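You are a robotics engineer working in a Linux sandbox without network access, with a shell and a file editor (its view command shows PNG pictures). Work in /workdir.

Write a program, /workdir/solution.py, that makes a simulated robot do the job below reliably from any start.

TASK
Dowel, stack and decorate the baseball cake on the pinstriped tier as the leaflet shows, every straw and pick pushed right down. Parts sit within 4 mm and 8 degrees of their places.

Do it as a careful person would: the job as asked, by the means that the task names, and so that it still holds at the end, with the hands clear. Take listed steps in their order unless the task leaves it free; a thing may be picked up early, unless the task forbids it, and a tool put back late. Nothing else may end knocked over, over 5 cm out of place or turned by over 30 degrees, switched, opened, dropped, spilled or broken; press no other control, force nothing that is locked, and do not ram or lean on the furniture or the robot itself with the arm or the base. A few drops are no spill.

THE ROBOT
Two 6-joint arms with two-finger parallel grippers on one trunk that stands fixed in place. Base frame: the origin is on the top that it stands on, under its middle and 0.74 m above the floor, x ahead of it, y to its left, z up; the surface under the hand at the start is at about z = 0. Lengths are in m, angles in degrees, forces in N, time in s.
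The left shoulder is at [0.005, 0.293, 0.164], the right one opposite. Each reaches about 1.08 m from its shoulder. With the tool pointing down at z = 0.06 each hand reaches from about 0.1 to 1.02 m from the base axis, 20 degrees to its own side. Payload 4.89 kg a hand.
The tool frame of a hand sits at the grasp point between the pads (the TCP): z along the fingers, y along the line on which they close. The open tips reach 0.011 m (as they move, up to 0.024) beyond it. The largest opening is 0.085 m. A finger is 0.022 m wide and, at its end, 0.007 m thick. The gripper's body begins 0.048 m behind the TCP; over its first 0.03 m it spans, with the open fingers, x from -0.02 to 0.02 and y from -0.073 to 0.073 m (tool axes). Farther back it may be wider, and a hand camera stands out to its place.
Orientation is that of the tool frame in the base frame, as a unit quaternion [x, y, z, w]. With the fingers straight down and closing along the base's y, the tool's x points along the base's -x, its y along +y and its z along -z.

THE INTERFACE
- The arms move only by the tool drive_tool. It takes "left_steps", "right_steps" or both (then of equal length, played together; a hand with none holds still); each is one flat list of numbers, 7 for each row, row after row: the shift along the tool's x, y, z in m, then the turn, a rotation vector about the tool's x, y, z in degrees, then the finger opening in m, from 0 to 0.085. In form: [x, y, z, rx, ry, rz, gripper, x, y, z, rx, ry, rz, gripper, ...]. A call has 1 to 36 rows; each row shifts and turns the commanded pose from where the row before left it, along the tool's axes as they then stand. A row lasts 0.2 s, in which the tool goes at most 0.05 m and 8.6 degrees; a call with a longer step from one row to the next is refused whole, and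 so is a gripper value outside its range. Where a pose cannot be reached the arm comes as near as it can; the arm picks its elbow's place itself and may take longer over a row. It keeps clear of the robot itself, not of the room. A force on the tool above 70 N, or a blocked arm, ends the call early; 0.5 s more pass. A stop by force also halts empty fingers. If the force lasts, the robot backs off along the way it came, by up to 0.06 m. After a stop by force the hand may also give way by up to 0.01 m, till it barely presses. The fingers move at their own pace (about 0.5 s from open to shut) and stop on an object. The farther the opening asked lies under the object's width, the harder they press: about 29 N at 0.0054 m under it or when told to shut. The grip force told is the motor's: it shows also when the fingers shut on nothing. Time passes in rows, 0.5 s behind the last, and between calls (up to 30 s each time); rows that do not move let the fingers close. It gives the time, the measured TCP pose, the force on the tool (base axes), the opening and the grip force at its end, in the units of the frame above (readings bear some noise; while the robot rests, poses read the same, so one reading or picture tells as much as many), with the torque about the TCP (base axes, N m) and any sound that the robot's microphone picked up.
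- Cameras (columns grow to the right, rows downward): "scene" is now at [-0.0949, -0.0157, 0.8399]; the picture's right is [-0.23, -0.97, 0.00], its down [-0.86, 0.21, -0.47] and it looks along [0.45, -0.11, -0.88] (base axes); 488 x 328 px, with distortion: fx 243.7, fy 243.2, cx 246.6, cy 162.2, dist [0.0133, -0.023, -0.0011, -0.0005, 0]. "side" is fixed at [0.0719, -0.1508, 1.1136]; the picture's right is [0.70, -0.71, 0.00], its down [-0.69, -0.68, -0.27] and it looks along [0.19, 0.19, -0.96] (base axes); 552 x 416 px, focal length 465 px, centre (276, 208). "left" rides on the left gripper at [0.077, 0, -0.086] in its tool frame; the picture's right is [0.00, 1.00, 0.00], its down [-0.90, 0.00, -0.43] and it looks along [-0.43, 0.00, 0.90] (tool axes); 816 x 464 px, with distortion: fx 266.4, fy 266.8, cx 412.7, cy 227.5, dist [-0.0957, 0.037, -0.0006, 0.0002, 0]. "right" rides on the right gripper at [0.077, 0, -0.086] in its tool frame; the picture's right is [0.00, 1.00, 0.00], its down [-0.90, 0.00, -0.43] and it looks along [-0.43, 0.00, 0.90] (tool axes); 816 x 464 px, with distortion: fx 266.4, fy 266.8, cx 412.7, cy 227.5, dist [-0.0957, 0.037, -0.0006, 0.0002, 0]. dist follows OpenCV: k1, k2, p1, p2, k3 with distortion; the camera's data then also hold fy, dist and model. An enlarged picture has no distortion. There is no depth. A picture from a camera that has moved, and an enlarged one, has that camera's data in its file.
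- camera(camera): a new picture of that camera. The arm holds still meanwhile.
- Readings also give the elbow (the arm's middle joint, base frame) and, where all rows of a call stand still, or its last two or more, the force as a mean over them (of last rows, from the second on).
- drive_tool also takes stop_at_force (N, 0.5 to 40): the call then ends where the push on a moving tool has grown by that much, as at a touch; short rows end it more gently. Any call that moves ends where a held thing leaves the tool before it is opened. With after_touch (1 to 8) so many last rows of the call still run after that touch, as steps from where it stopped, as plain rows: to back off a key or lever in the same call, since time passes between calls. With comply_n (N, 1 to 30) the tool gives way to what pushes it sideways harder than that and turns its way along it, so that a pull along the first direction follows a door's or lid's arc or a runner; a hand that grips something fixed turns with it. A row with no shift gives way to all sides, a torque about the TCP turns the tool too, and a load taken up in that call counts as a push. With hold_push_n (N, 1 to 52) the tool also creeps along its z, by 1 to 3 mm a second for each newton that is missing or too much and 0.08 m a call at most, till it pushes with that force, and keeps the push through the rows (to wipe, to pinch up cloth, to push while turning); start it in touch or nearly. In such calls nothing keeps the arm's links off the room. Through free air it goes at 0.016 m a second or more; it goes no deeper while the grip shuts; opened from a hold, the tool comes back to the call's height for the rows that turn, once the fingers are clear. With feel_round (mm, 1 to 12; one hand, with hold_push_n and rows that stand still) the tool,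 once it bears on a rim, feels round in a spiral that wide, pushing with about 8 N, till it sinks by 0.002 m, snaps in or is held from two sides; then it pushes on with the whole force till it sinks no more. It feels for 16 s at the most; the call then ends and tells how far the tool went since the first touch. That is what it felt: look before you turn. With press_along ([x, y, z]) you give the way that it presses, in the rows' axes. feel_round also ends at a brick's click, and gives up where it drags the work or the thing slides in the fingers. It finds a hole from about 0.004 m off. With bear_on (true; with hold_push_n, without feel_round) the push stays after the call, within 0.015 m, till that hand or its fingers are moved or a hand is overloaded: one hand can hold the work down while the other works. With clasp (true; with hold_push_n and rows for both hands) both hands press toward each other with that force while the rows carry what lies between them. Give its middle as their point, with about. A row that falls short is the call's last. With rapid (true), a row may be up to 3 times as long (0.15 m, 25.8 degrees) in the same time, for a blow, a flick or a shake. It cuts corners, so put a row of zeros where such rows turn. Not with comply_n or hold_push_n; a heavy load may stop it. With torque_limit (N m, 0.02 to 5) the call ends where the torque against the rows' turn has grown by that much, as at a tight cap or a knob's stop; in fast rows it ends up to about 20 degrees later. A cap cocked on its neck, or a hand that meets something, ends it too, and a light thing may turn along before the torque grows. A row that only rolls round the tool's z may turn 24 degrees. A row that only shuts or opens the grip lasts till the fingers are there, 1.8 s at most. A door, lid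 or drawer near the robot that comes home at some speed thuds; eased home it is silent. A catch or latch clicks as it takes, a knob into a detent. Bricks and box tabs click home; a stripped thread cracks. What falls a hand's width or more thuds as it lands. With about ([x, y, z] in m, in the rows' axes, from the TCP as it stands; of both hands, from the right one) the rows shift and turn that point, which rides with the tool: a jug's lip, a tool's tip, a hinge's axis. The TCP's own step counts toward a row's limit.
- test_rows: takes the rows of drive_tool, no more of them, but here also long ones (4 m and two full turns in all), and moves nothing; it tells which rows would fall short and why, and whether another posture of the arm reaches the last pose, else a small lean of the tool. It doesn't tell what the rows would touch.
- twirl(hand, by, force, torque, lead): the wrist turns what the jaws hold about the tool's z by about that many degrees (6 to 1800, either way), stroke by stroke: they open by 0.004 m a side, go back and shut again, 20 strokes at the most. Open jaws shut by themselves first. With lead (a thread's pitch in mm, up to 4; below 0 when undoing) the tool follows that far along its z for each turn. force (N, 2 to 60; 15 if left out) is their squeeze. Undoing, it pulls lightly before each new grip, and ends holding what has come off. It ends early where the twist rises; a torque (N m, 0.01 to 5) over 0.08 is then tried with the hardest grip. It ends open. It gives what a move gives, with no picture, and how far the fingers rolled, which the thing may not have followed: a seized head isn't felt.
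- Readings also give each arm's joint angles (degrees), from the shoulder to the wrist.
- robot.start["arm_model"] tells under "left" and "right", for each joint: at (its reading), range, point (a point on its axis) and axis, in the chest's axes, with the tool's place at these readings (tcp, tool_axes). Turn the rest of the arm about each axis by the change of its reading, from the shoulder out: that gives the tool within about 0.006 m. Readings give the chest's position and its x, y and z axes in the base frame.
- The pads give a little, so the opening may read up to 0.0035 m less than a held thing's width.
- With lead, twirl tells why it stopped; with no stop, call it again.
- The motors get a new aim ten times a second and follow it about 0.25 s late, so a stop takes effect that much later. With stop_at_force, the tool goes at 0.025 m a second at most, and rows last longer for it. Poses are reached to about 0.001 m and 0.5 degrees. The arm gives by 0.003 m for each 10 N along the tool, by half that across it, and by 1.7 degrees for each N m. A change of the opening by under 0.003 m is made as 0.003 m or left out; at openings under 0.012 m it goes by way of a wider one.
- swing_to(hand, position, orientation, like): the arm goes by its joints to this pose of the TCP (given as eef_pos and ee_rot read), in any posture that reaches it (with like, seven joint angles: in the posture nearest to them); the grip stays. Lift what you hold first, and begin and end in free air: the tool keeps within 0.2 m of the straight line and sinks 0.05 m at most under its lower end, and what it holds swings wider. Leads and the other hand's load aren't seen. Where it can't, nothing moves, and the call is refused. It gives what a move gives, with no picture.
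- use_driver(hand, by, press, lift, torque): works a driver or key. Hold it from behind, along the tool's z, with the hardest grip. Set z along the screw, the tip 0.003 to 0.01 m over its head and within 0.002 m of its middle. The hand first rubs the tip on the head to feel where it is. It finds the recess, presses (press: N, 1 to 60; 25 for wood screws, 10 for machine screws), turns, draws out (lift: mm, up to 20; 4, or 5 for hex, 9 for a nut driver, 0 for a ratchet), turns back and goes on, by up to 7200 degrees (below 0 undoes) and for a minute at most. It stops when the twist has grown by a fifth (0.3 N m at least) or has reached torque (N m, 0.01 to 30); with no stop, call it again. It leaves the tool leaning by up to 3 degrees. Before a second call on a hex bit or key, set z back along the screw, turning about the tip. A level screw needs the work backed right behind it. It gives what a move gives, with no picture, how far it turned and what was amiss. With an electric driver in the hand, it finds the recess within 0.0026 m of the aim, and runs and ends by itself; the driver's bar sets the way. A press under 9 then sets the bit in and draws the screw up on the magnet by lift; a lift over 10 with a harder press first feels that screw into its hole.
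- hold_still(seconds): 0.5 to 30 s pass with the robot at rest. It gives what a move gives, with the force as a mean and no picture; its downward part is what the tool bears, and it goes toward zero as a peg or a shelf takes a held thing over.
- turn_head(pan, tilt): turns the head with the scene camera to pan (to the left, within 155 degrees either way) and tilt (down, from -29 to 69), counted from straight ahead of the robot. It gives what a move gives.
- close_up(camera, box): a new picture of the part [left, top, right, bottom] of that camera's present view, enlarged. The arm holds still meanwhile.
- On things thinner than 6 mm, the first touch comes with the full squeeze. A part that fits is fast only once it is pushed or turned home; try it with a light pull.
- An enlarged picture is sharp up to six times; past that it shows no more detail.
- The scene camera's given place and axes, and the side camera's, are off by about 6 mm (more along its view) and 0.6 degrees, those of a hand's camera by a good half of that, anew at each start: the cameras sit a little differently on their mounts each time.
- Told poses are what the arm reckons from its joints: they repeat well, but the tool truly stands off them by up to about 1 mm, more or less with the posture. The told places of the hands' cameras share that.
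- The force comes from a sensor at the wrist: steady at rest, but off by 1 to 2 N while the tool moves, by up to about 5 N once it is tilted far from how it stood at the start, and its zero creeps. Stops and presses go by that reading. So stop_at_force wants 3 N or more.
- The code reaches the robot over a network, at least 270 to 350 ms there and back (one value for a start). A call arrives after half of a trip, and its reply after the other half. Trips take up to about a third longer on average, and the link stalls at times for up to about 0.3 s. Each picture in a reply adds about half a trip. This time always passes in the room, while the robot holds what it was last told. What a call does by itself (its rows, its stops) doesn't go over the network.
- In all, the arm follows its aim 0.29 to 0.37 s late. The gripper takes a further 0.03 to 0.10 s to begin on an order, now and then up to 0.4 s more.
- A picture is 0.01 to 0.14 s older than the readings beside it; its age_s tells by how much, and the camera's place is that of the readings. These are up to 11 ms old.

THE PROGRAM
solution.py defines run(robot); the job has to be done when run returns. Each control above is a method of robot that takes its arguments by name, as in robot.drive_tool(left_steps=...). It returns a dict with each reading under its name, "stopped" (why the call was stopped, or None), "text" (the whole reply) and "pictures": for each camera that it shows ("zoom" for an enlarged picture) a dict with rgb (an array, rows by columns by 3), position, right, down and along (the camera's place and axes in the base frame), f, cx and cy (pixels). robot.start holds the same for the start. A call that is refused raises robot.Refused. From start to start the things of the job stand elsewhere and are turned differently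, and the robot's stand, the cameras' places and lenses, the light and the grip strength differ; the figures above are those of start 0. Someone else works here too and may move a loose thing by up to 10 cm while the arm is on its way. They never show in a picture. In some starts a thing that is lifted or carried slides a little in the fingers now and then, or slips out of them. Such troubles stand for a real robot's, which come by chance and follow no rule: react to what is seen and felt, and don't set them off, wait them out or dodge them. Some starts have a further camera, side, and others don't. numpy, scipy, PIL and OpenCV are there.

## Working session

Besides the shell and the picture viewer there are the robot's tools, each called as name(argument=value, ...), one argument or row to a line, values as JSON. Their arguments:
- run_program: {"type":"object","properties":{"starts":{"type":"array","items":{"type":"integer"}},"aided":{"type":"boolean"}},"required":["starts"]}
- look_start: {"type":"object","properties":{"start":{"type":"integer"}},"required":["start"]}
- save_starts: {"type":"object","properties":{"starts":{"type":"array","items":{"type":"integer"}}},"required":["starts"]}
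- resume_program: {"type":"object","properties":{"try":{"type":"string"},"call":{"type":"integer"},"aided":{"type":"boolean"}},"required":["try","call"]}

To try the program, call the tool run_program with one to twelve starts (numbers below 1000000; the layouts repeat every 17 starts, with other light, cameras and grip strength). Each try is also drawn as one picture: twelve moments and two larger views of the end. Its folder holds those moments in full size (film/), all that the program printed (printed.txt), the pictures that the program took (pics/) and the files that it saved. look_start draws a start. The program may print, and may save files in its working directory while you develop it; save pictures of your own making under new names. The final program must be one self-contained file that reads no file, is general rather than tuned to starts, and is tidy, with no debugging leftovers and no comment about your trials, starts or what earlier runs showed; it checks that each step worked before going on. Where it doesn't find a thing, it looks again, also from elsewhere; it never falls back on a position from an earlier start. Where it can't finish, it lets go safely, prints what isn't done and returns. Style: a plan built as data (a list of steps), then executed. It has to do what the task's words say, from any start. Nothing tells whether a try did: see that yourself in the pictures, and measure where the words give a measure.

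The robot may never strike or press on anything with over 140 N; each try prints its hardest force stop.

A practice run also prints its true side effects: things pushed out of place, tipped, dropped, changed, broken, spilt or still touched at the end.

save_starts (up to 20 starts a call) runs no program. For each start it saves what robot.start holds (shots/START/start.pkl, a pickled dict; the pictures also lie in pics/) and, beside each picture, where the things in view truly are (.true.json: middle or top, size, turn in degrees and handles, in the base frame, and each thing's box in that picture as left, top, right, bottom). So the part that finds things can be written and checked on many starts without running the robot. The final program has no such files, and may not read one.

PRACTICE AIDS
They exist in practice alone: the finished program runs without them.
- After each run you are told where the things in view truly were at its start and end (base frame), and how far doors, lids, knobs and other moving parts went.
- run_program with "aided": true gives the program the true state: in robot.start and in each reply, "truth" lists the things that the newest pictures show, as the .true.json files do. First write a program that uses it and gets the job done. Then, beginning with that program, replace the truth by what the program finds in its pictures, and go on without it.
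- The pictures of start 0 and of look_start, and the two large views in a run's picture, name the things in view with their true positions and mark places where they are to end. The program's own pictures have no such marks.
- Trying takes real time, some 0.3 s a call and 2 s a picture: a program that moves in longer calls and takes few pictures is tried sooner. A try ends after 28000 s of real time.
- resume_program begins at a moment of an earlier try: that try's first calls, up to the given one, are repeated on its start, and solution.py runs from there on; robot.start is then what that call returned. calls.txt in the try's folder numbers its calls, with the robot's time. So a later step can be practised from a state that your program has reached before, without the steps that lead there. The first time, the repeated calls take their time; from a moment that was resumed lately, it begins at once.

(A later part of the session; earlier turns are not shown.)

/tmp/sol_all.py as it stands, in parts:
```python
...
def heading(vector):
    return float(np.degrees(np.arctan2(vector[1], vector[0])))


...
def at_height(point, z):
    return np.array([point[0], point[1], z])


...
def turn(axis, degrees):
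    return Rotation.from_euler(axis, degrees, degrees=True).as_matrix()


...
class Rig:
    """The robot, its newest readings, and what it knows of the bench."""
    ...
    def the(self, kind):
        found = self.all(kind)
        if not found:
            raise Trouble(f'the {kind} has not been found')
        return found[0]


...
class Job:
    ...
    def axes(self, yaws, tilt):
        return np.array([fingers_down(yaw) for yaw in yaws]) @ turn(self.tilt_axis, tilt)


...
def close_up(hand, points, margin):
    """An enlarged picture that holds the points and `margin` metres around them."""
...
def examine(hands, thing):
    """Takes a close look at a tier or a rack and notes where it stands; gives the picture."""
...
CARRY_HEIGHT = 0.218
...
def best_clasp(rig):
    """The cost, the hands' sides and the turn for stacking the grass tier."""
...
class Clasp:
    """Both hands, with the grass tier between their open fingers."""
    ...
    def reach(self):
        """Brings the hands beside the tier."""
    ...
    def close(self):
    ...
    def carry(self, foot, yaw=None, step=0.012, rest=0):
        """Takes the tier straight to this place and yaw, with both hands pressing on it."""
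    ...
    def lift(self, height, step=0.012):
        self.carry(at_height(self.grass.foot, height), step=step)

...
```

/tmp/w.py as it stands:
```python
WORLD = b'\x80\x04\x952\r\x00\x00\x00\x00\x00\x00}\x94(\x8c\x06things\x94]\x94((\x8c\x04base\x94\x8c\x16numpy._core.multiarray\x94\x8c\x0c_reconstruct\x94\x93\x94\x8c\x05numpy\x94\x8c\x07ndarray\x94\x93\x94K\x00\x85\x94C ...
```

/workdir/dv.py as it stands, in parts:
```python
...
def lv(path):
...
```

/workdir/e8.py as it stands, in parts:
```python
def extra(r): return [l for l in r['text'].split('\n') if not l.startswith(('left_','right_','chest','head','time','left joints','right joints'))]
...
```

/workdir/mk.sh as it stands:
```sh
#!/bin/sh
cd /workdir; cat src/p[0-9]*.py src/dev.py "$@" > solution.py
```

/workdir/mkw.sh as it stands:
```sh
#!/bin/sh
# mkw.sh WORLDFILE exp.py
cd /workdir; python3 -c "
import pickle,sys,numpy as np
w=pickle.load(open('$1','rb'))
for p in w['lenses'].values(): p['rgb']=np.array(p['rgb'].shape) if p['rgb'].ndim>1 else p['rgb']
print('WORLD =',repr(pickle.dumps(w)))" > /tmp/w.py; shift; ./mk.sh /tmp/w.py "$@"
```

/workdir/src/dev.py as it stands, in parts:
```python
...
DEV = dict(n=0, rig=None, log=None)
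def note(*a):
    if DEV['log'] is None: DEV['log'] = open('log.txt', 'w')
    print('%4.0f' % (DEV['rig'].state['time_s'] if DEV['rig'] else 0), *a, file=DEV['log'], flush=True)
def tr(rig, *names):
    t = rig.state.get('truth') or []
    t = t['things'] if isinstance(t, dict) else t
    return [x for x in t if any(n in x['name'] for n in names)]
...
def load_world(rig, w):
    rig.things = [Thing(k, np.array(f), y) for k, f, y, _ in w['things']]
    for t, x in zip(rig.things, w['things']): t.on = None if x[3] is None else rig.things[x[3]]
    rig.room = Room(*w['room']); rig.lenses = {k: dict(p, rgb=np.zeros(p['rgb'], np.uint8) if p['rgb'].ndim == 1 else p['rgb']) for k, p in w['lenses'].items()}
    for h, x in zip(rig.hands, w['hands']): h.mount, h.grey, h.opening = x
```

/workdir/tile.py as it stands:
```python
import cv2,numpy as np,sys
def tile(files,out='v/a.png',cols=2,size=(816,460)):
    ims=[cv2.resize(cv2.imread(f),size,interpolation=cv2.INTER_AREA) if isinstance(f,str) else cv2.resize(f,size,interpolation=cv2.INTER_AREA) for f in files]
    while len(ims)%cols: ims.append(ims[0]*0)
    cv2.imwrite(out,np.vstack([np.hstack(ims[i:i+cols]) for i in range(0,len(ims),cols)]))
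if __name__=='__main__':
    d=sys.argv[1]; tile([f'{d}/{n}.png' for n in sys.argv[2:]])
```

View /workdir/v/a.png

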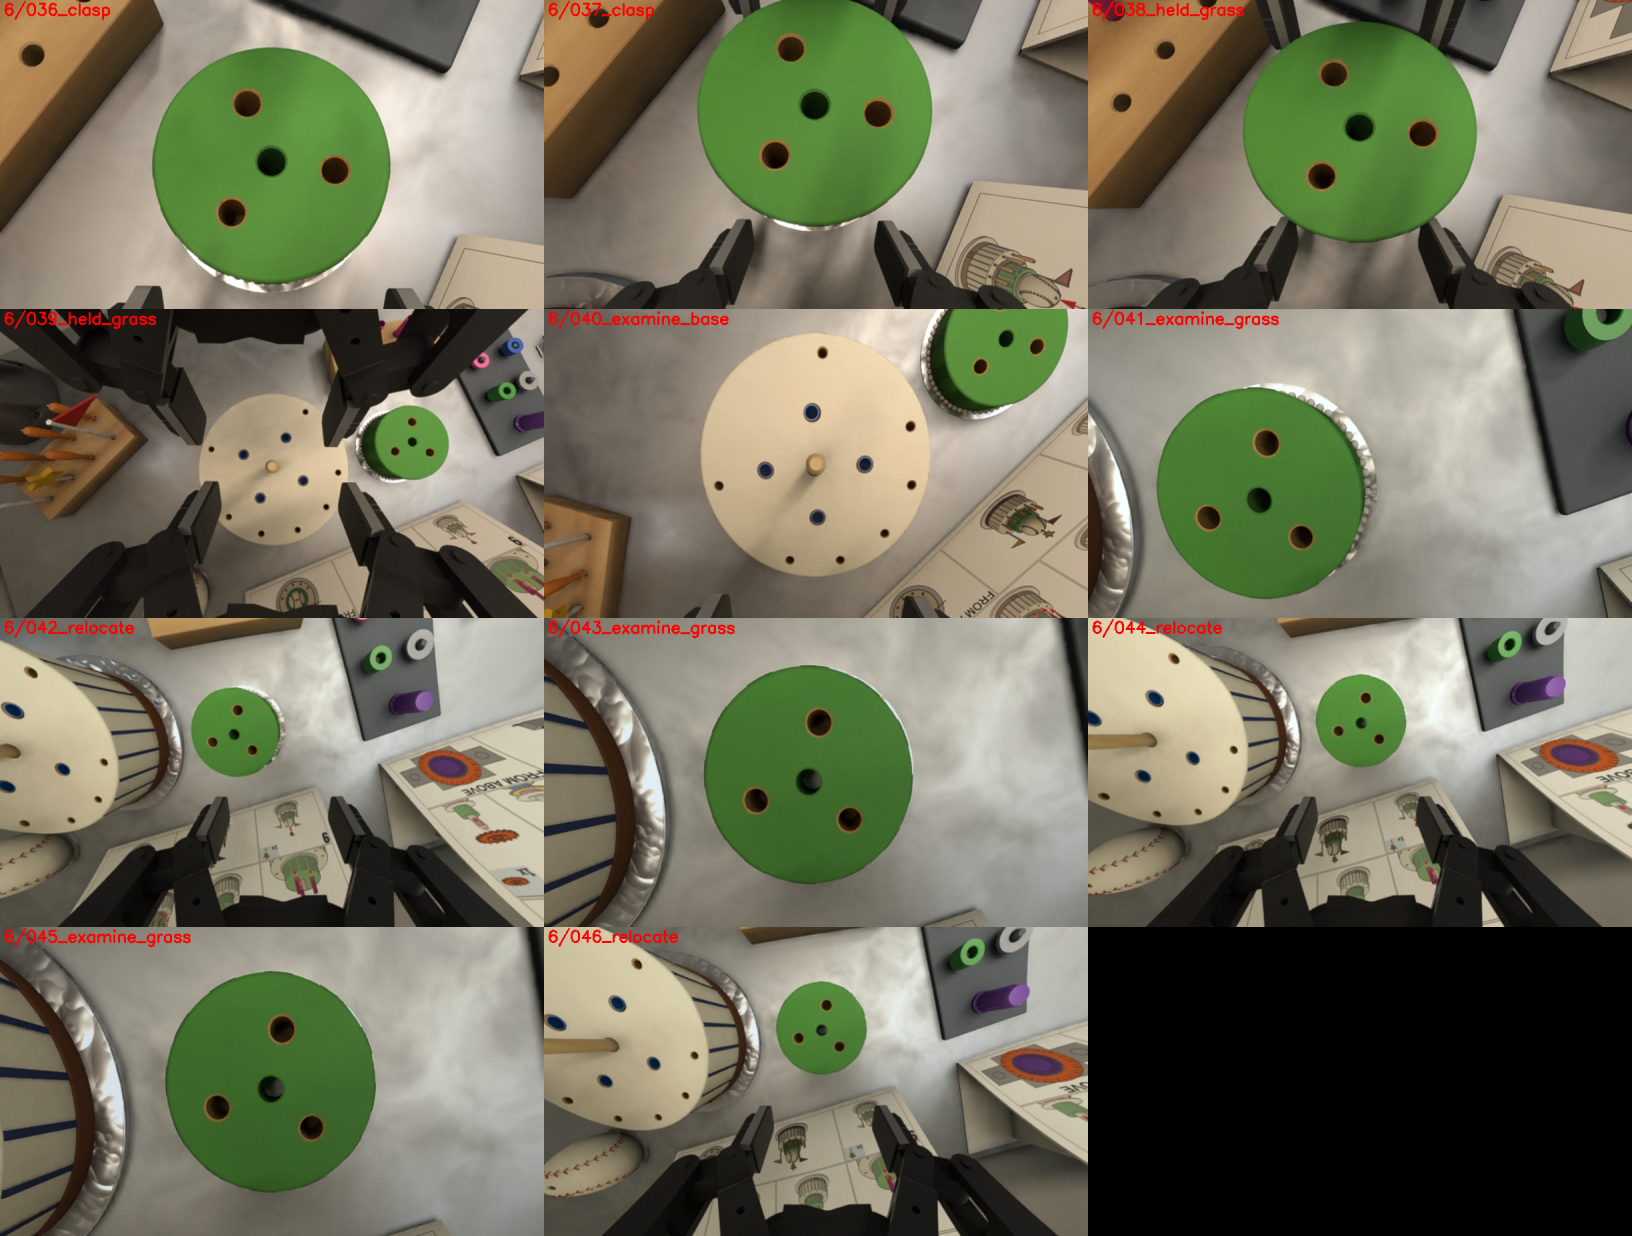

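```bash
cd /workdir; cat > e22.py <<'E'
def run(robot):
    robot.start.setdefault('pictures', {})
    rig = DEV['rig'] = Rig(robot); load_world(rig, pickle.loads(WORLD))
    grass, base = rig.the('grass'), rig.the('base')
    examine(rig.hands, grass); _, sides, twist = best_clasp(rig); note(sides, twist)
    c = Clasp(rig, sides); c.reach(); c.close(); c.lift(0.015, step=0.004); y0, f0 = grass.yaw, grass.foot.copy()
    def st(tag):
        close_up(c.eye, grass.top, 0.07); t = tr(rig, 'grass')[0]; L, R = rig.left, rig.right; d = L.position - R.position
        M = turn('z', heading(d)).T
        note('>>', tag, 'dist %.1f az %.1f dz %.1f' % (np.hypot(*d[:2]) * 1000, heading(d), d[2] * 1000), 'yawL %.1f yawR %.1f' % (heading(L.axes[:, 0]), heading(R.axes[:, 0])), 'FL', (M @ L.force).round(1), 'FR', (M @ R.force).round(1),
             'rel', (M @ (np.array(t['centre']) - c.middle) * 1000).round(1), t['yaw'], t['tilt'])
    st('lifted')
    for k in range(1, 4): c.carry(f0, y0 + 14 * k); st('turn')
    c.carry(f0, y0); st('back at once')
    c.carry(f0, y0 + 42); st('42 at once')
    c.carry(f0, y0); st('back at once')
    c.lift(0.06); st('up')
    c.carry(at_height(f0 + [0, -0.04, 0], 0.06), y0 + 20); st('shift+turn')
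    c.carry(at_height(f0, 0.06), y0); st('back')
    c.lift(CARRY_HEIGHT); st('high'); a = grass.foot.copy(); b = at_height(base.foot, CARRY_HEIGHT)
    for k in range(1, 6): c.carry(a + (b - a) * k / 5, y0 + twist * k / 5); st('traverse')
    c.carry(a, y0); st('back at once')
    c.carry(b, y0 + twist); st('there at once')
E
./mkw.sh runs/034_start6/w_rod.world e22.py
```

```text
(no output)
```

resume_program(
  try="034_start6",
  call=106,
  aided=true,
)

```text
start 6: the program ran to its end; ended at 386 s after 49 calls; force stops 0; side effects: none; picture: runs/035_start6/film.png
truly, at the start (base frame, m): pinstriped tier middle [0.354, -0.025, 0.054], turned 89.0 degrees; grass tier middle [0.418, 0.243, 0.031], turned -73.0 degrees; baseball tier middle [0.49, -0.252, 0.039], turned 164.0 degrees; long dowel straw middle [0.207, 0.169, 0.067], turned 78.0 degrees; long dowel straw middle [0.271, 0.249, 0.067], turned 78.0 degrees; long dowel straw middle [0.261, 0.204, 0.067], turned 78.0 degrees; long dowel straw middle [0.251, 0.159, 0.067], turned 78.0 degrees; short dowel straw middle [0.236, 0.304, 0.049], turned 78.0 degrees; short dowel straw middle [0.226, 0.259, 0.049], turned 78.0 degrees; short dowel straw middle [0.216, 0.214, 0.049], turned 78.0 degrees; centre rod middle [0.281, 0.294, 0.099], turned 78.0 degrees; bat candle middle [0.161, -0.271, 0.063], turned 113.0 degrees; bat candle middle [0.179, -0.313, 0.063], turned 113.0 degrees; bat candle middle [0.197, -0.355, 0.063], turned 113.0 degrees; bat candle middle [0.215, -0.398, 0.063], turned 113.0 degrees; bat candle middle [0.221, -0.295, 0.063], turned 113.0 degrees
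truly, at the end (base frame, m): pinstriped tier middle [0.354, -0.025, 0.054], turned 89.0 degrees; grass tier middle [0.408, 0.226, 0.031], turned -54.0 degrees; baseball tier middle [0.49, -0.252, 0.039], turned 164.0 degrees; long dowel straw middle [0.323, 0.006, 0.059], turned 71.0 degrees; long dowel straw middle [0.384, -0.056, 0.059], turned 48.0 degrees; long dowel straw middle [0.385, 0.005, 0.059], turned 54.0 degrees; long dowel straw middle [0.323, -0.055, 0.059], turned 53.0 degrees; short dowel straw middle [0.236, 0.304, 0.049], turned 78.0 degrees; short dowel straw middle [0.226, 0.259, 0.049], turned 78.0 degrees; short dowel straw middle [0.216, 0.214, 0.049], turned 78.0 degrees; centre rod middle [0.354, -0.025, 0.106], turned 38.0 degrees; bat candle middle [0.161, -0.271, 0.063], turned 113.0 degrees; bat candle middle [0.179, -0.313, 0.063], turned 113.0 degrees; bat candle middle [0.197, -0.355, 0.063], turned 113.0 degrees; bat candle middle [0.215, -0.398, 0.063], turned 113.0 degrees; bat candle middle [0.221, -0.295, 0.063], turned 113.0 degrees
```

```bash
cd /workdir; grep -v "carry  " runs/035_start6/log.txt | cut -c1-220; cat runs/035_start6/printed.txt | tail -5
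```

```text
 283 measure grass 0.98 [2. 2.]
 283 (Side(azimuth=114, lean=-22), Side(azimuth=294, lean=30)) 41.7899019895852
 297 grass [ 1.6 -0.8  0. ] -0.4
 304 grass [-0.  -0.1  0. ] -0.5
 314 >> lifted dist 118.9 az 114.1 dz 1.9 yawL 114.3 yawR 113.9 FL [ 7.7 -0.7 -2.1] FR [-8.2  2.6 -1.6] rel [  0.5  -0.7 -23.3] -71.0 0
 317 >> turn dist 117.9 az 128.6 dz 1.4 yawL 128.4 yawR 127.8 FL [ 8.3 -0.3  0.6] FR [-8.7  2.4 -1.3] rel [  0.6  -0.7 -24.3] -56.0 1
 320 >> turn dist 117.5 az 142.2 dz 1.4 yawL 142.5 yawR 141.7 FL [7.9 0.1 0.9] FR [-8.1  1.1  1.3] rel [ -0.1   0.1 -24.6] -42.0 1
 322 carry stopped in row 5 (right hand): the held thing left the tool; the commanded pose is now the measured one [0.4201 0.244  0.0132] [-2.6  1.2  1.7] [ 2.3 -2.1 -0.4]
 324 >> turn dist 118.2 az 155.8 dz -1.8 yawL 156.5 yawR 155.9 FL [ 6.4 -0.1 -1.7] FR [-6.3  1.  -0.2] rel [ -0.2  -0.5 -26.6] -28.0 2
 329 >> back at once dist 116.8 az 113.9 dz -0.2 yawL 114.6 yawR 113.5 FL [9.8 0.1 1. ] FR [-9.4  2.2  0.3] rel [  0.5  -0.2 -28.1] -68.0 2
 334 >> 42 at once dist 116.6 az 156.2 dz -1.2 yawL 157.3 yawR 156.6 FL [ 8.9 -0.8  1.1] FR [-8.9  1.2  2.3] rel [ -0.2   0.4 -28.3] -26.0 2
 339 >> back at once dist 116.5 az 114.2 dz 0.5 yawL 114.7 yawR 114.0 FL [9.  0.2 1.1] FR [-9.8  2.1 -0.2] rel [  1.   -0.  -29.4] -67.0 2
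 342 >> up dist 116.9 az 114.4 dz 0.2 yawL 114.8 yawR 114.1 FL [ 7.  -0.4 -1.9] FR [-7.6  1.7 -2. ] rel [  0.7  -0.1 -29.2] -67.0 2
 345 >> shift+turn dist 117.0 az 134.8 dz 0.0 yawL 134.8 yawR 134.5 FL [ 9.  -1.3 -0.8] FR [-8.6  2.2 -1. ] rel [  0.3   0.4 -29.3] -47.0 2
 347 carry stopped in row 4 (left hand): the held thing left the tool; the commanded pose is now the measured one [0.4209 0.2091 0.0588] [-0.6  4.2 -1.4] [-0.9 -4.7 -0.9]
 350 >> back dist 117.6 az 114.6 dz -0.9 yawL 114.8 yawR 113.9 FL [ 8.9 -0.5  0.7] FR [-8.2  2.7 -1.1] rel [  1.    0.2 -32.2] -66.0 2
 355 >> high dist 117.4 az 115.0 dz -1.1 yawL 114.8 yawR 113.7 FL [ 7.5 -0.9 -2.3] FR [-8.8  2.4 -2.4] rel [  0.5  -0.3 -32.3] -65.0 2
 358 >> traverse dist 119.8 az 123.5 dz 0.4 yawL 123.3 yawR 123.1 FL [ 4.8 -0.2 -1.5] FR [-4.9  1.1 -1.5] rel [  1.    0.2 -33.5] -56.0 1
 361 >> traverse dist 118.4 az 131.6 dz -1.1 yawL 131.4 yawR 130.7 FL [ 8.5 -1.6 -1. ] FR [-7.7  3.4 -1.1] rel [  0.6   0.7 -35.6] -49.0 2
 364 >> traverse dist 117.1 az 140.2 dz -1.2 yawL 140.1 yawR 139.4 FL [ 7.4 -2.6 -1.4] FR [-8.   1.9 -0.3] rel [  0.7   0.4 -35.5] -40.0 3
 367 >> traverse dist 116.3 az 148.6 dz -1.9 yawL 148.3 yawR 148.0 FL [ 7.  -1.6 -1.4] FR [-7.1  2.6  1.7] rel [ -0.5   0.5 -35.7] -32.0 2
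 370 >> traverse dist 116.1 az 156.4 dz -1.6 yawL 156.3 yawR 155.7 FL [ 8.  -1.5  1. ] FR [-7.7  1.9  2.4] rel [  0.1  -0.3 -36.1] -24.0 3
 376 carry stopped in row 22 (right hand): the held thing left the tool; the commanded pose is now the measured one [0.404  0.1837 0.2185] [0.5 0.  0.9] [-1.6 -0.5  0.6]
 379 >> back at once dist 85.7 az 114.0 dz 0.3 yawL 114.5 yawR 114.5 FL [-1.1  0.4  0.6] FR [-0.6  1.7  0.1] rel [ -10.4   17.7 -241. ] -54.0 0
 385 >> there at once dist 44.2 az 179.1 dz -1.9 yawL 156.7 yawR 156.7 FL [ 8.1 -9.2 -1.2] FR [-7.9  9.6  5.2] rel [ -48.7 -253.4 -242. ] -54.0 0
```

```bash
cd /workdir; python3 - <<'E'
from dv import *
for f in sorted(glob.glob('runs/034_start6/0[34]*grass*pkl')+glob.glob('runs/034_start6/058*pkl')+glob.glob('runs/034_start6/03*clasp*pkl')):
    v=lv(f); t=v.extra['truth']; t=t['things'] if isinstance(t,dict) else t
    print(f[-22:],[{k:x[k] for k in x if k not in('name','box')} for x in t if 'grass' in x['name']])
E
cat runs/034_start6/calls.txt | sed -n 120,135p; ls runs/034_start6/pics | tail -3
```

```text
/035_examine_grass.pkl [{'centre': [0.418, 0.243, 0.031], 'size': [0.132, 0.132, 0.062], 'yaw': -73.0, 'tilt': 0, 'foot_top_z': [0.0, 0.062]}]
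4_start6/036_clasp.pkl [{'centre': [0.418, 0.243, 0.031], 'size': [0.132, 0.132, 0.062], 'yaw': -73.0, 'tilt': 0, 'foot_top_z': [0.0, 0.062]}]
4_start6/037_clasp.pkl [{'centre': [0.418, 0.243, 0.031], 'size': [0.132, 0.132, 0.062], 'yaw': -73.0, 'tilt': 0, 'foot_top_z': [0.0, 0.062]}]
rt6/038_held_grass.pkl [{'centre': [0.42, 0.243, 0.045], 'size': [0.132, 0.132, 0.062], 'yaw': -71.0, 'tilt': 0, 'foot_top_z': [0.013, 0.076]}]
rt6/039_held_grass.pkl [{'centre': [0.401, 0.189, 0.031], 'size': [0.132, 0.132, 0.062], 'yaw': -55.0, 'tilt': 0, 'foot_top_z': [0.0, 0.062]}]
/041_examine_grass.pkl [{'centre': [0.414, 0.183, 0.024], 'size': [0.132, 0.132, 0.062], 'yaw': -61.0, 'tilt': 2, 'foot_top_z': [-0.01, 0.057]}]
/043_examine_grass.pkl [{'centre': [0.414, 0.183, 0.024], 'size': [0.132, 0.132, 0.062], 'yaw': -61.0, 'tilt': 2, 'foot_top_z': [-0.01, 0.057]}]
/045_examine_grass.pkl [{'centre': [0.414, 0.183, 0.024], 'size': [0.132, 0.132, 0.062], 'yaw': -61.0, 'tilt': 2, 'foot_top_z': [-0.01, 0.057]}]
/048_examine_grass.pkl [{'centre': [0.414, 0.183, 0.024], 'size': [0.132, 0.132, 0.062], 'yaw': -61.0, 'tilt': 2, 'foot_top_z': [-0.01, 0.057]}]
tart6/058_relocate.pkl [{'centre': [0.414, 0.183, 0.024], 'size': [0.132, 0.132, 0.062], 'yaw': -61.0, 'tilt': 2, 'foot_top_z': [-0.01, 0.057]}]
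120 323.8 s drive_tool
121 329.8 s drive_tool
122 330.2 s close_up
123 332.0 s drive_tool
124 338.0 s drive_tool
125 346.2 s drive_tool
126 351.2 s drive_tool
127 352.8 s drive_tool
128 355.0 s drive_tool
129 356.6 s drive_tool
130 358.2 s drive_tool
131 359.8 s drive_tool
132 362.3 s drive_tool
133 365.1 s drive_tool
134 369.1 s drive_tool
135 372.5 s drive_tool
201_zoom.png
202_left.json
202_left.png
```

```bash
cd /workdir && ls && wc -l src/*.py && cat mk.sh mkw.sh res.sh && cat src/p1_arm.py src/p2_kit.py
```

```text
cam.py
dv.py
e1.py
e10.py
e11.py
e12.py
e13.py
e14.py
e15.py
e16.py
e17.py
e18.py
e19.py
e2.py
e20.py
e21.py
e22.py
e3.py
e4.py
e5.py
e6.py
e7.py
e8.py
e9.py
lay.py
lib0.py
m1.py
mk.sh
mkw.sh
ortho.py
pics
res.sh
runs
shots
sim.py
solution.py
src
start0
t_6.py
t_b.py
t_ball.py
t_c.py
t_cl.py
t_cl2.py
t_cl3.py
t_col.py
t_fake.py
t_kin.py
t_lie.py
t_m.py
t_nb.py
t_p.py
t_plan.py
t_r.py
t_r2.py
t_r3.py
t_rim.py
t_room.py
t_room2.py
t_s.py
t_v.py
t_w.py
t_x.py
tile.py
v
    26 src/dev.py
   312 src/p1_arm.py
   100 src/p2_kit.py
   365 src/p3_motion.py
   135 src/p4_view.py
   372 src/p5_find.py
   197 src/p6_survey.py
   222 src/p7_sticks.py
   267 src/p8_grass.py
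   147 src/p9_ball.py
    74 src/p9m_room.py
    96 src/p9z_plan.py
    16 src/truths.py
  2329 total
#!/bin/sh
cd /workdir; cat src/p[0-9]*.py src/dev.py "$@" > solution.py
#!/bin/sh
# mkw.sh WORLDFILE exp.py
cd /workdir; python3 -c "
import pickle,sys,numpy as np
w=pickle.load(open('$1','rb'))
for p in w['lenses'].values(): p['rgb']=np.array(p['rgb'].shape) if p['rgb'].ndim>1 else p['rgb']
print('WORLD =',repr(pickle.dumps(w)))" > /tmp/w.py; shift; ./mk.sh /tmp/w.py "$@"
#!/bin/sh
# res.sh RUN STEPNAME : build a solution that goes on after that step
cd /workdir; n=$(echo "$2" | tr ' ' '_'); w=runs/$1/w_$n.world; [ -f $w ] || w=runs/$1/w.world
cat > /tmp/r.py <<F
def _resume(rig, steps):
    load_world(rig, pickle.loads(WORLD)); return steps[[s.name for s in steps].index('$2') + 1:]
DEV['resume'] = _resume
_Rig = Rig
def Rig(robot):
    robot.start.setdefault('pictures', {}); return _Rig(robot)
F
./mkw.sh $w /tmp/r.py; python3 -c "
import pickle,solution; w=pickle.load(open('$w','rb')); t=w.get('time')
if t: print([l for l in open('runs/$1/calls.txt') if float(l.split()[1])<=t+0.05][-1])"
import itertools
from dataclasses import astuple, dataclass, field, replace
from functools import cached_property

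import cv2
import numpy as np
from scipy.optimize import least_squares, linear_sum_assignment
from scipy.signal import find_peaks
from scipy.spatial.transform import Rotation

UP = np.array([0.0, 0.0, 1.0])


class Trouble(Exception):
    """A step did not work out."""


# ---------------------------------------------------------------- geometry

def wrap(degrees, period=360.0):
    return (degrees + period / 2) % period - period / 2


def heading(vector):
    return float(np.degrees(np.arctan2(vector[1], vector[0])))


def toward(degrees):
    return np.array([np.cos(np.radians(degrees)), np.sin(np.radians(degrees)), 0.0])


def unit(vector):
    return vector / np.linalg.norm(vector, axis=-1, keepdims=True)


def at_height(point, z):
    return np.array([point[0], point[1], z])


def apart(a, b):
    """Distance as seen from above."""
    return float(np.hypot(a[0] - b[0], a[1] - b[1]))


def turn(axis, degrees):
    return Rotation.from_euler(axis, degrees, degrees=True).as_matrix()


def fingers_down(yaw, tilt=0.0):
    """Tool axes with the camera on the side `yaw`; `tilt` raises the camera over the fingers."""
    return turn('z', yaw) @ np.diag([1.0, -1.0, -1.0]) @ turn('y', tilt)


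# ---------------------------------------------------------------- the arms

CAMERA = np.array([0.077, 0.0, -0.086])
HOUSING, UPPER_ARM, FOREARM, GRIPPER, LOAD = range(5)
LEAST_GAP = np.array([-0.001, 0.002, 0.002, 0.002, 0.002])


def finger_reach(opening):
    """How far the finger tips stand beyond the TCP."""
    return 0.024 - 0.013 * (opening / 0.085) ** 3


def gripper_balls(opening):
    """Balls (x, y, z, radius) that cover the gripper, in the tool frame."""
    tip, half = finger_reach(opening), opening / 2
    balls = [(0, 0, -0.065, 0.02), (-0.042, 0, -0.122, 0.02), (0.055, 0, -0.12, 0.022)]
    for side in (1, -1):
        balls += [(0, side * (half + 0.004), tip - 0.009, 0.011),
                  (0, side * (half + 0.005), tip - 0.026, 0.012),
                  (0, side * (half + 0.014), tip - 0.045, 0.018),
                  (0, side * (half / 2 + 0.035), -0.048, 0.019),
                  (0, side * 0.055, -0.073, 0.02), (0, side * 0.027, -0.068, 0.021),
                  (0.02, side * 0.02, -0.103, 0.02), (-0.02, side * 0.02, -0.103, 0.02),
                  (-0.046, side * 0.008, -0.096, 0.016), (0.083, side * 0.009, -0.103, 0.022)]
    return np.array(balls)


class Arm:
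    """Kinematics of one six-joint arm; the left one is the mirror image of the right."""

    SHOULDER = np.array([0.06, -0.42, 0.164])
    UPPER, FORE, SIDE, WRIST, TOOL = 0.425, 0.392, 0.134, 0.1, 0.242
    LOW = np.array([-165.0, -90.0, 10.0, -60.0, 15.0, -173.0])
    HIGH = np.array([165.0, 105.0, 159.0, 265.0, 165.0, 173.0])

    def __init__(self, name):
        self.name = name
        self.mirror = np.array([1.0, 1.0 if name == 'right' else -1.0, 1.0])

    @staticmethod
    def _plane(q1):
        zero = np.zeros_like(q1)
        return (np.stack([np.cos(q1), np.sin(q1), zero], -1),
                np.stack([-np.sin(q1), np.cos(q1), zero], -1))

    @staticmethod
    def _lean(out, angle):
        return np.sin(angle)[:, None] * out + np.cos(angle)[:, None] * UP

    def solve(self, positions, axes):
        """Joint angles for tool poses; NaN where a pose is out of reach."""
        positions = np.atleast_2d(positions) * self.mirror
        axes = np.broadcast_to(axes, (len(positions), 3, 3))
        x, z = axes[:, :, 0] * self.mirror, axes[:, :, 2] * self.mirror
        wrist = positions - self.TOOL * z - self.SHOULDER
        radius = np.hypot(wrist[:, 0], wrist[:, 1])
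        with np.errstate(invalid='ignore', divide='ignore'):
            q1 = np.arctan2(wrist[:, 1], wrist[:, 0]) - np.arcsin(self.SIDE / radius)
            out, side = self._plane(q1)
            q5 = np.arccos((z * side).sum(1))
            pitch = np.arctan2(-(z * out).sum(1), -z[:, 2])
            offset = self._lean(out, pitch + np.pi / 2)
            joint = wrist - self.WRIST * offset
            u, v = (joint * out).sum(1), joint[:, 2]
            q3 = np.arccos((u * u + v * v - self.UPPER ** 2 - self.FORE ** 2)
                           / (2 * self.UPPER * self.FORE))
            q2 = np.arctan2(u, v) - np.arctan2(self.FORE * np.sin(q3),
                                               self.UPPER + self.FORE * np.cos(q3))
            q6 = np.arctan2((x * np.cross(offset, z)).sum(1), -(x * offset).sum(1))
            q = np.degrees(np.stack([q1, q2, q3, q2 + q3 - pitch, q5, q6], 1))
            q[~(((q >= self.LOW) & (q <= self.HIGH)).all(1) & (radius > 0.185))] = np.nan
        return q

    def _chain(self, joints):
        """The links as (from, to, radius, group), and the tool pose, for the right arm."""
        q1, q2, q3, q4, q5, q6 = np.radians(np.atleast_2d(joints)).T
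        out, side = self._plane(q1)
        elbow = self.SHOULDER + self.UPPER * self._lean(out, q2)
        joint = elbow + self.FORE * self._lean(out, q2 + q3)
        offset = self._lean(out, q2 + q3 - q4 + np.pi / 2)
        wrist = joint + self.SIDE * side + self.WRIST * offset
        z = (np.sin(q5)[:, None] * self._lean(out, q2 + q3 - q4 + np.pi)
             + np.cos(q5)[:, None] * side)
        x = np.sin(q6)[:, None] * np.cross(offset, z) - np.cos(q6)[:, None] * offset
        root, top = self.SHOULDER + 0.138 * side, elbow + 0.138 * side
        links = [(self.SHOULDER + 0.05 * side, root, 0.06, 2, HOUSING),
                 (root, root, 0.083, 1, HOUSING),
                 (0.85 * root + 0.15 * top, top, 0.08, 7, UPPER_ARM),
                 (elbow + 0.007 * side, joint + 0.007 * side, 0.06, 9, FOREARM),
                 (joint - 0.01 * side, joint + self.SIDE * side, 0.052, 4, FOREARM),
                 (wrist - 0.11 * offset, wrist + 0.005 * offset, 0.05, 4, FOREARM),
                 (wrist - 0.02 * z, wrist + 0.122 * z, 0.044, 5, GRIPPER)]
        return links, wrist + self.TOOL * z, x, z

    def poses(self, joints):
        _, tcp, x, z = self._chain(joints)
        x, z = x * self.mirror, z * self.mirror
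        return tcp * self.mirror, np.stack([x, np.cross(z, x), z], -1)

    def body(self, joints, opening, load=None):
        """Balls that cover the arm and its load: centres for each posture, radii, groups."""
        links = self._chain(joints)[0]
        tcp, axes = self.poses(joints)
        centres, radii, groups = [], [], []
        for start, end, radius, count, group in links:
            share = np.linspace(0, 1, count)[:, None]
            centres.append((start[:, None] * (1 - share) + end[:, None] * share) * self.mirror)
            radii += [radius] * count
            groups += [group] * count
        for balls, group in ((gripper_balls(opening), GRIPPER), (load, LOAD)):
            if balls is not None:
                centres.append(tcp[:, None] + balls[:, :3] @ axes.transpose(0, 2, 1))
                radii += list(balls[:, 3])
                groups += [group] * len(balls)
        return np.concatenate(centres, 1), np.array(radii), np.array(groups)

    def distance(self, point):
        return apart(point, self.SHOULDER * self.mirror)

    def column(self):
        """The fixed column under the shoulder, as a post."""
        x, y, z = self.SHOULDER * self.mirror
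        return post((x, y), 0.066, z + 0.07)


# ---------------------------------------------------------------- the room

def post(centre, radius, top, foot=0.0, rounding=0.0):
    """An upright cylinder with rounded edges."""
    return (centre[0], centre[1], radius, foot, top, rounding)


def gap_to_posts(points, posts):
    if not len(posts):
        return np.full(points.shape[:-1], np.inf)
    x, y, radius, foot, top, rounding = np.array(posts, np.float32).T
    points = points.astype(np.float32)[..., None]
    across = np.hypot(points[..., 0, :] - x, points[..., 1, :] - y) - radius + rounding
    along = np.maximum(points[..., 2, :] - top, foot - points[..., 2, :]) + rounding
    gap = (np.hypot(np.maximum(across, 0), np.maximum(along, 0))
           + np.minimum(np.maximum(across, along), 0) - rounding)
    return gap.min(-1)


def gap_between(centres, radii, others, other_radii):
    """For each ball of each posture, the gap to the nearest of the other balls."""
    squares = ((centres ** 2).sum(-1)[..., None] + (others ** 2).sum(-1)[..., None, :]
               - 2 * centres @ np.swapaxes(others, -1, -2))
    return (np.sqrt(np.maximum(squares, 0)) - other_radii).min(-1) - radii


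MAST = [post((0.0, 0.0), 0.055, 0.1), post((-0.03, 0.0), 0.028, 0.25), post((-0.055, 0.0), 0.032, 0.5),
        post((-0.09, 0.0), 0.035, 0.75), post((-0.1, 0.0), 0.12, 1.0, foot=0.72)]


@dataclass
class Room:
    """The fixed surroundings, as limits beyond which the bench is not known to be free."""
    right_wall: float = -9.0
    back_wall: float = 0.7
    leaflet_foot: float = 9.0
    leaflet_end: float = -9.0
    neighbour: float = 9.0

    def gap(self, points):
        x, y, z = np.moveaxis(points, -1, 0)
        leaflet = np.maximum.reduce([0.89 * (self.leaflet_foot + 0.5 * z - x), z - 0.27,
                                     self.leaflet_end - y])
        tray = np.maximum.reduce([self.neighbour - y, 0.7 * (self.neighbour - y + z - 0.025),
                                  z - 0.085, 0.2 - x])
        kit = np.maximum.reduce([self.neighbour + 0.15 - y, z - 0.2, 0.22 - x])
        return np.minimum.reduce([z, y - self.right_wall, self.back_wall - x, leaflet, tray, kit])


def densely(path):
    """Postures close together along a path."""
    return np.concatenate([np.linspace(a, b, int(abs(b - a)[:5].max() / 1.5 + abs(b - a)[5] / 8) + 2)
                           for a, b in zip(path, path[1:])])


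@dataclass
class Space:
    """Everything that one arm has to keep clear of."""
    arm: Arm
    room: Room
    posts: list
    other: tuple = None

    def gaps(self, joints, opening, load=None):
        """The smallest gap of each group of links in each posture; some count for less."""
        joints = np.atleast_2d(joints)
        gaps = np.full((len(joints), LOAD + 1), -1.0)
        valid = np.flatnonzero(np.isfinite(joints).all(1))
        for chunk in np.array_split(valid, len(valid) // 300 + 1):
            if len(chunk):
                gaps[chunk] = self._gaps(*self.arm.body(joints[chunk], opening, load))
        return gaps

    def _gaps(self, centres, radii, groups):
        gap = np.minimum(self.room.gap(centres), gap_to_posts(centres, self.posts + MAST)) - radii
        gap[:, groups == HOUSING] *= 2
        if self.other is not None:
            gap = np.minimum(gap, 0.6 * gap_between(centres, radii, *self.other) + 0.004)
        hand, trunk = groups >= GRIPPER, groups <= UPPER_ARM
        own = np.minimum(
            gap_between(centres[:, hand], radii[hand], centres[:, trunk], radii[trunk]),
            gap_to_posts(centres[:, hand], [self.arm.column()]) - radii[hand])
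        gap[:, hand] = np.minimum(gap[:, hand], 0.7 * own + 0.004)
        return np.stack([gap[:, groups == g].min(1, initial=1.0) for g in range(LOAD + 1)], 1)

    def shoulder_gap(self, start, goals):
        """The smallest gap that the shoulder passes when the first joint turns to each goal."""
        turns = np.arange(-180, 181)
        centres, radii, groups = self.arm.body([(start + t, 0, 90, 90, 90, 0) for t in turns], 0.0)
        housing = groups == HOUSING
        gap = 2 * (gap_to_posts(centres[:, housing], self.posts) - radii[housing]).min(1)
        passed = np.r_[np.minimum.accumulate(gap[180::-1])[:0:-1], np.minimum.accumulate(gap[180:])]
        passed = np.where(passed > gap[180] - 0.002, gap, passed)
        return np.interp(np.nan_to_num(goals) - start, turns, passed)

    def route(self, start, goal, opening, load=None):
        """A short list of postures with free straight joint moves between, and its spare room."""
        ends = self.gaps([start, goal], opening, load).min(0)
        wanted = np.minimum(ends - 0.002, [0.015, 0.015, 0.02, 0.025, 0.02])
        legs = {}

        def leg(a, b):
            key = (a.tobytes(), b.tobytes())
            if key not in legs:
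                legs[key] = self.gaps(densely([a, b]), opening, load).min(0)
            return legs[key]

        best, best_slack = None, -np.inf
        for path in self._paths(start, goal):
            gaps = np.min([leg(a, b) for a, b in zip(path, path[1:])], axis=0)
            slack = (gaps - wanted)[1:].min() + 0.2 * min(gaps[HOUSING] - wanted[HOUSING], 0)
            if slack > best_slack and (gaps >= np.minimum(wanted, LEAST_GAP)).all():
                best, best_slack = path, slack
                if slack >= 0:
                    break
        return best, best_slack

    def _paths(self, start, goal):
        """Ways to try, the shortest first: direct, raised at either end, turning separately."""
        paths = []
        for a, b in itertools.product([start] + self._above(start), [goal] + self._above(goal)):
            for middle in ([], [np.r_[b[0], a[1:]]], [np.r_[a[0], b[1:]]], [np.r_[a[:5], b[5]]],
                           [np.r_[b[:5], a[5]]]):
                path = [start, a, *middle, b, goal]
                paths.append([q for i, q in enumerate(path) if i == 0 or q is not path[i - 1]])
        return sorted(paths, key=lambda p: sum(abs(b - a).max() + 5 for a, b in zip(p, p[1:])))

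    def _above(self, joints):
        """Postures with the tool higher up than in this one, also drawn in or pushed out."""
        (tcp,), (axes,) = self.arm.poses(joints)
        out = unit(at_height(tcp - self.arm.SHOULDER * self.arm.mirror, 0))
        places = [tcp + rise * UP + shift * out for rise, shift in
                  ((0.06, 0), (0.14, 0), (0.25, 0), (0.1, -0.08), (0.2, -0.2), (0.15, 0.12))]
        return [q for q in self.arm.solve(places, axes) if np.isfinite(q).all()]


# ---------------------------------------------------------------- the kit

BASE_TOP, GRASS_TOP, BALL_TOP, RACK_TOP = 0.107, 0.062, 0.078, 0.04
TOPS = {'base': BASE_TOP, 'grass': GRASS_TOP, 'ball': BALL_TOP, 'rack': RACK_TOP}
BALL_RADIUS, BALL_MIDDLE, GRASS_RADIUS = 0.046, 0.032, 0.058
RACK_SIZE = (0.189, 0.094)
ROD_HOLE, WIDE_HOLE, NARROW_HOLE, CHAMFER = 0.0068, 0.0063, 0.0033, 0.001


def ring(radius, angles):
    return [radius * toward(angle) for angle in angles]


# Holes in a tier's own frame, whose x points to the front of the cake.
STRAW_HOLES = ring(0.0431, (135, -135, 45, -45))
CANDLE_HOLES = ring(0.086, (0, 32, -32, 64, -64))
PENNANT_HOLES = ring(0.086, (-128, 128))
GRASS_HOLES = ring(0.031, (180, 60, -60))
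SLOTS = [np.array([along, across, 0.0]) for across in (0.023, -0.023)
         for along in (-0.069, -0.023, 0.023, 0.069)]


@dataclass
class Stick:
    """A kind of upright part; heights count from its lower end."""
    length: float
    width: float        # between the pads
    stem: float         # radius of the lower end
    racked: float       # height of the lower end in the rack
    sink: float         # how deep it goes into its hole
    grip: float         # height of the TCP on it
    coloured: list      # points that show its colour
    flat: int = 0       # 0: round; else the angle after which it looks the same again


def upright(low, high):
    return [(0, 0, z) for z in np.linspace(low, high, 6)]


FLAG_CLOTH = [(x, 0, 0.122 + z * (0.055 - x)) for x in (0.012, 0.022, 0.032) for z in (0.0, 0.15)]
STICKS = {
    'long straw': Stick(0.0945, 0.012, 0.006, 0.02, 0.095, 0.0985, upright(0.05, 0.092)),
    'short straw': Stick(0.058, 0.012, 0.006, 0.02, 0.058, 0.062, upright(0.036, 0.056)),
    'rod': Stick(0.187, 0.012, 0.006, 0.005, 0.095, 0.18, upright(0.11, 0.183)),
    'candle': Stick(0.086, 0.013, 0.003, 0.02, 0.022, 0.082, upright(0.05, 0.08)),
    'red pennant': Stick(0.135, 0.006, 0.003, 0.004, 0.022, 0.133, FLAG_CLOTH, 360),
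    'yellow pennant': Stick(0.135, 0.006, 0.003, 0.004, 0.022, 0.133, FLAG_CLOTH, 360),
    'star': Stick(0.082, 0.008, 0.003, 0.02, 0.022, 0.076,
                  [(x, 0, 0.062) for x in (-0.012, -0.006, 0, 0.006, 0.012)], 180),
}
RACKS = (['long straw'] * 4 + ['short straw'] * 3 + ['rod'],
         ['candle'] * 5 + ['red pennant', 'yellow pennant', 'star'])

# Rounded upright cylinders (x, y, radius, foot, top, rounding) that cover each thing.
FLAG = [(0.012, 0, 0.008, 0.11, 0.137, 0), (0.028, 0, 0.008, 0.118, 0.137, 0),
        (0.046, 0, 0.009, 0.125, 0.137, 0)]
SHAPES = {
    'base': [(0, 0, 0.101, 0, BASE_TOP, 0), (0, 0, 0.123, 0, 0.01, 0)],
    'grass': [(0, 0, GRASS_RADIUS, 0, GRASS_TOP, 0), (0, 0, 0.067, 0, 0.008, 0)],
    'ball': [(0, 0, 0.047, -0.015, 0.079, 0.047)],
    'rack': [(slot[0], slot[1], 0.032, 0, RACK_TOP, 0) for slot in SLOTS],
    **{kind: [(0, 0, stick.width / 2, 0, stick.length, 0)] for kind, stick in STICKS.items()},
}
SHAPES['red pennant'] += FLAG
SHAPES['yellow pennant'] += FLAG
SHAPES['star'] += [(side * 0.013, 0, 0.008, 0.043, 0.072, 0) for side in (1, -1)]


@dataclass(eq=False)
class Thing:
    kind: str
    foot: np.ndarray
    yaw: float = 0.0
    on: 'Thing' = None          # the rack or tier that carries it

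    @property
    def placed(self):
        return self.on is not None and self.on.kind != 'rack'

    def point(self, local, z=0.0):
        return self.foot + turn('z', self.yaw) @ np.asarray(local, float) + z * UP

    @property
    def top(self):
        return self.point((0, 0, TOPS[self.kind] if self.kind in TOPS else STICKS[self.kind].length))

    def posts(self):
        return [post(self.point((x, y, 0)), radius, self.foot[2] + top, self.foot[2] + foot, rounding)
                for x, y, radius, foot, top, rounding in SHAPES[self.kind]]

    def as_load(self, position, axes):
        """Balls that cover the thing, in the frame of a tool that holds it at this pose."""
        balls = []
        for x, y, radius, foot, top, _ in self.posts():
            half = min(radius, (top - foot) / 2)
            for z in np.linspace(foot + half, top - half, int((top - foot) / max(radius, 0.012)) + 1):
                balls.append((*(axes.T @ (np.array([x, y, z]) - position)), radius))
        return np.array(balls)
```

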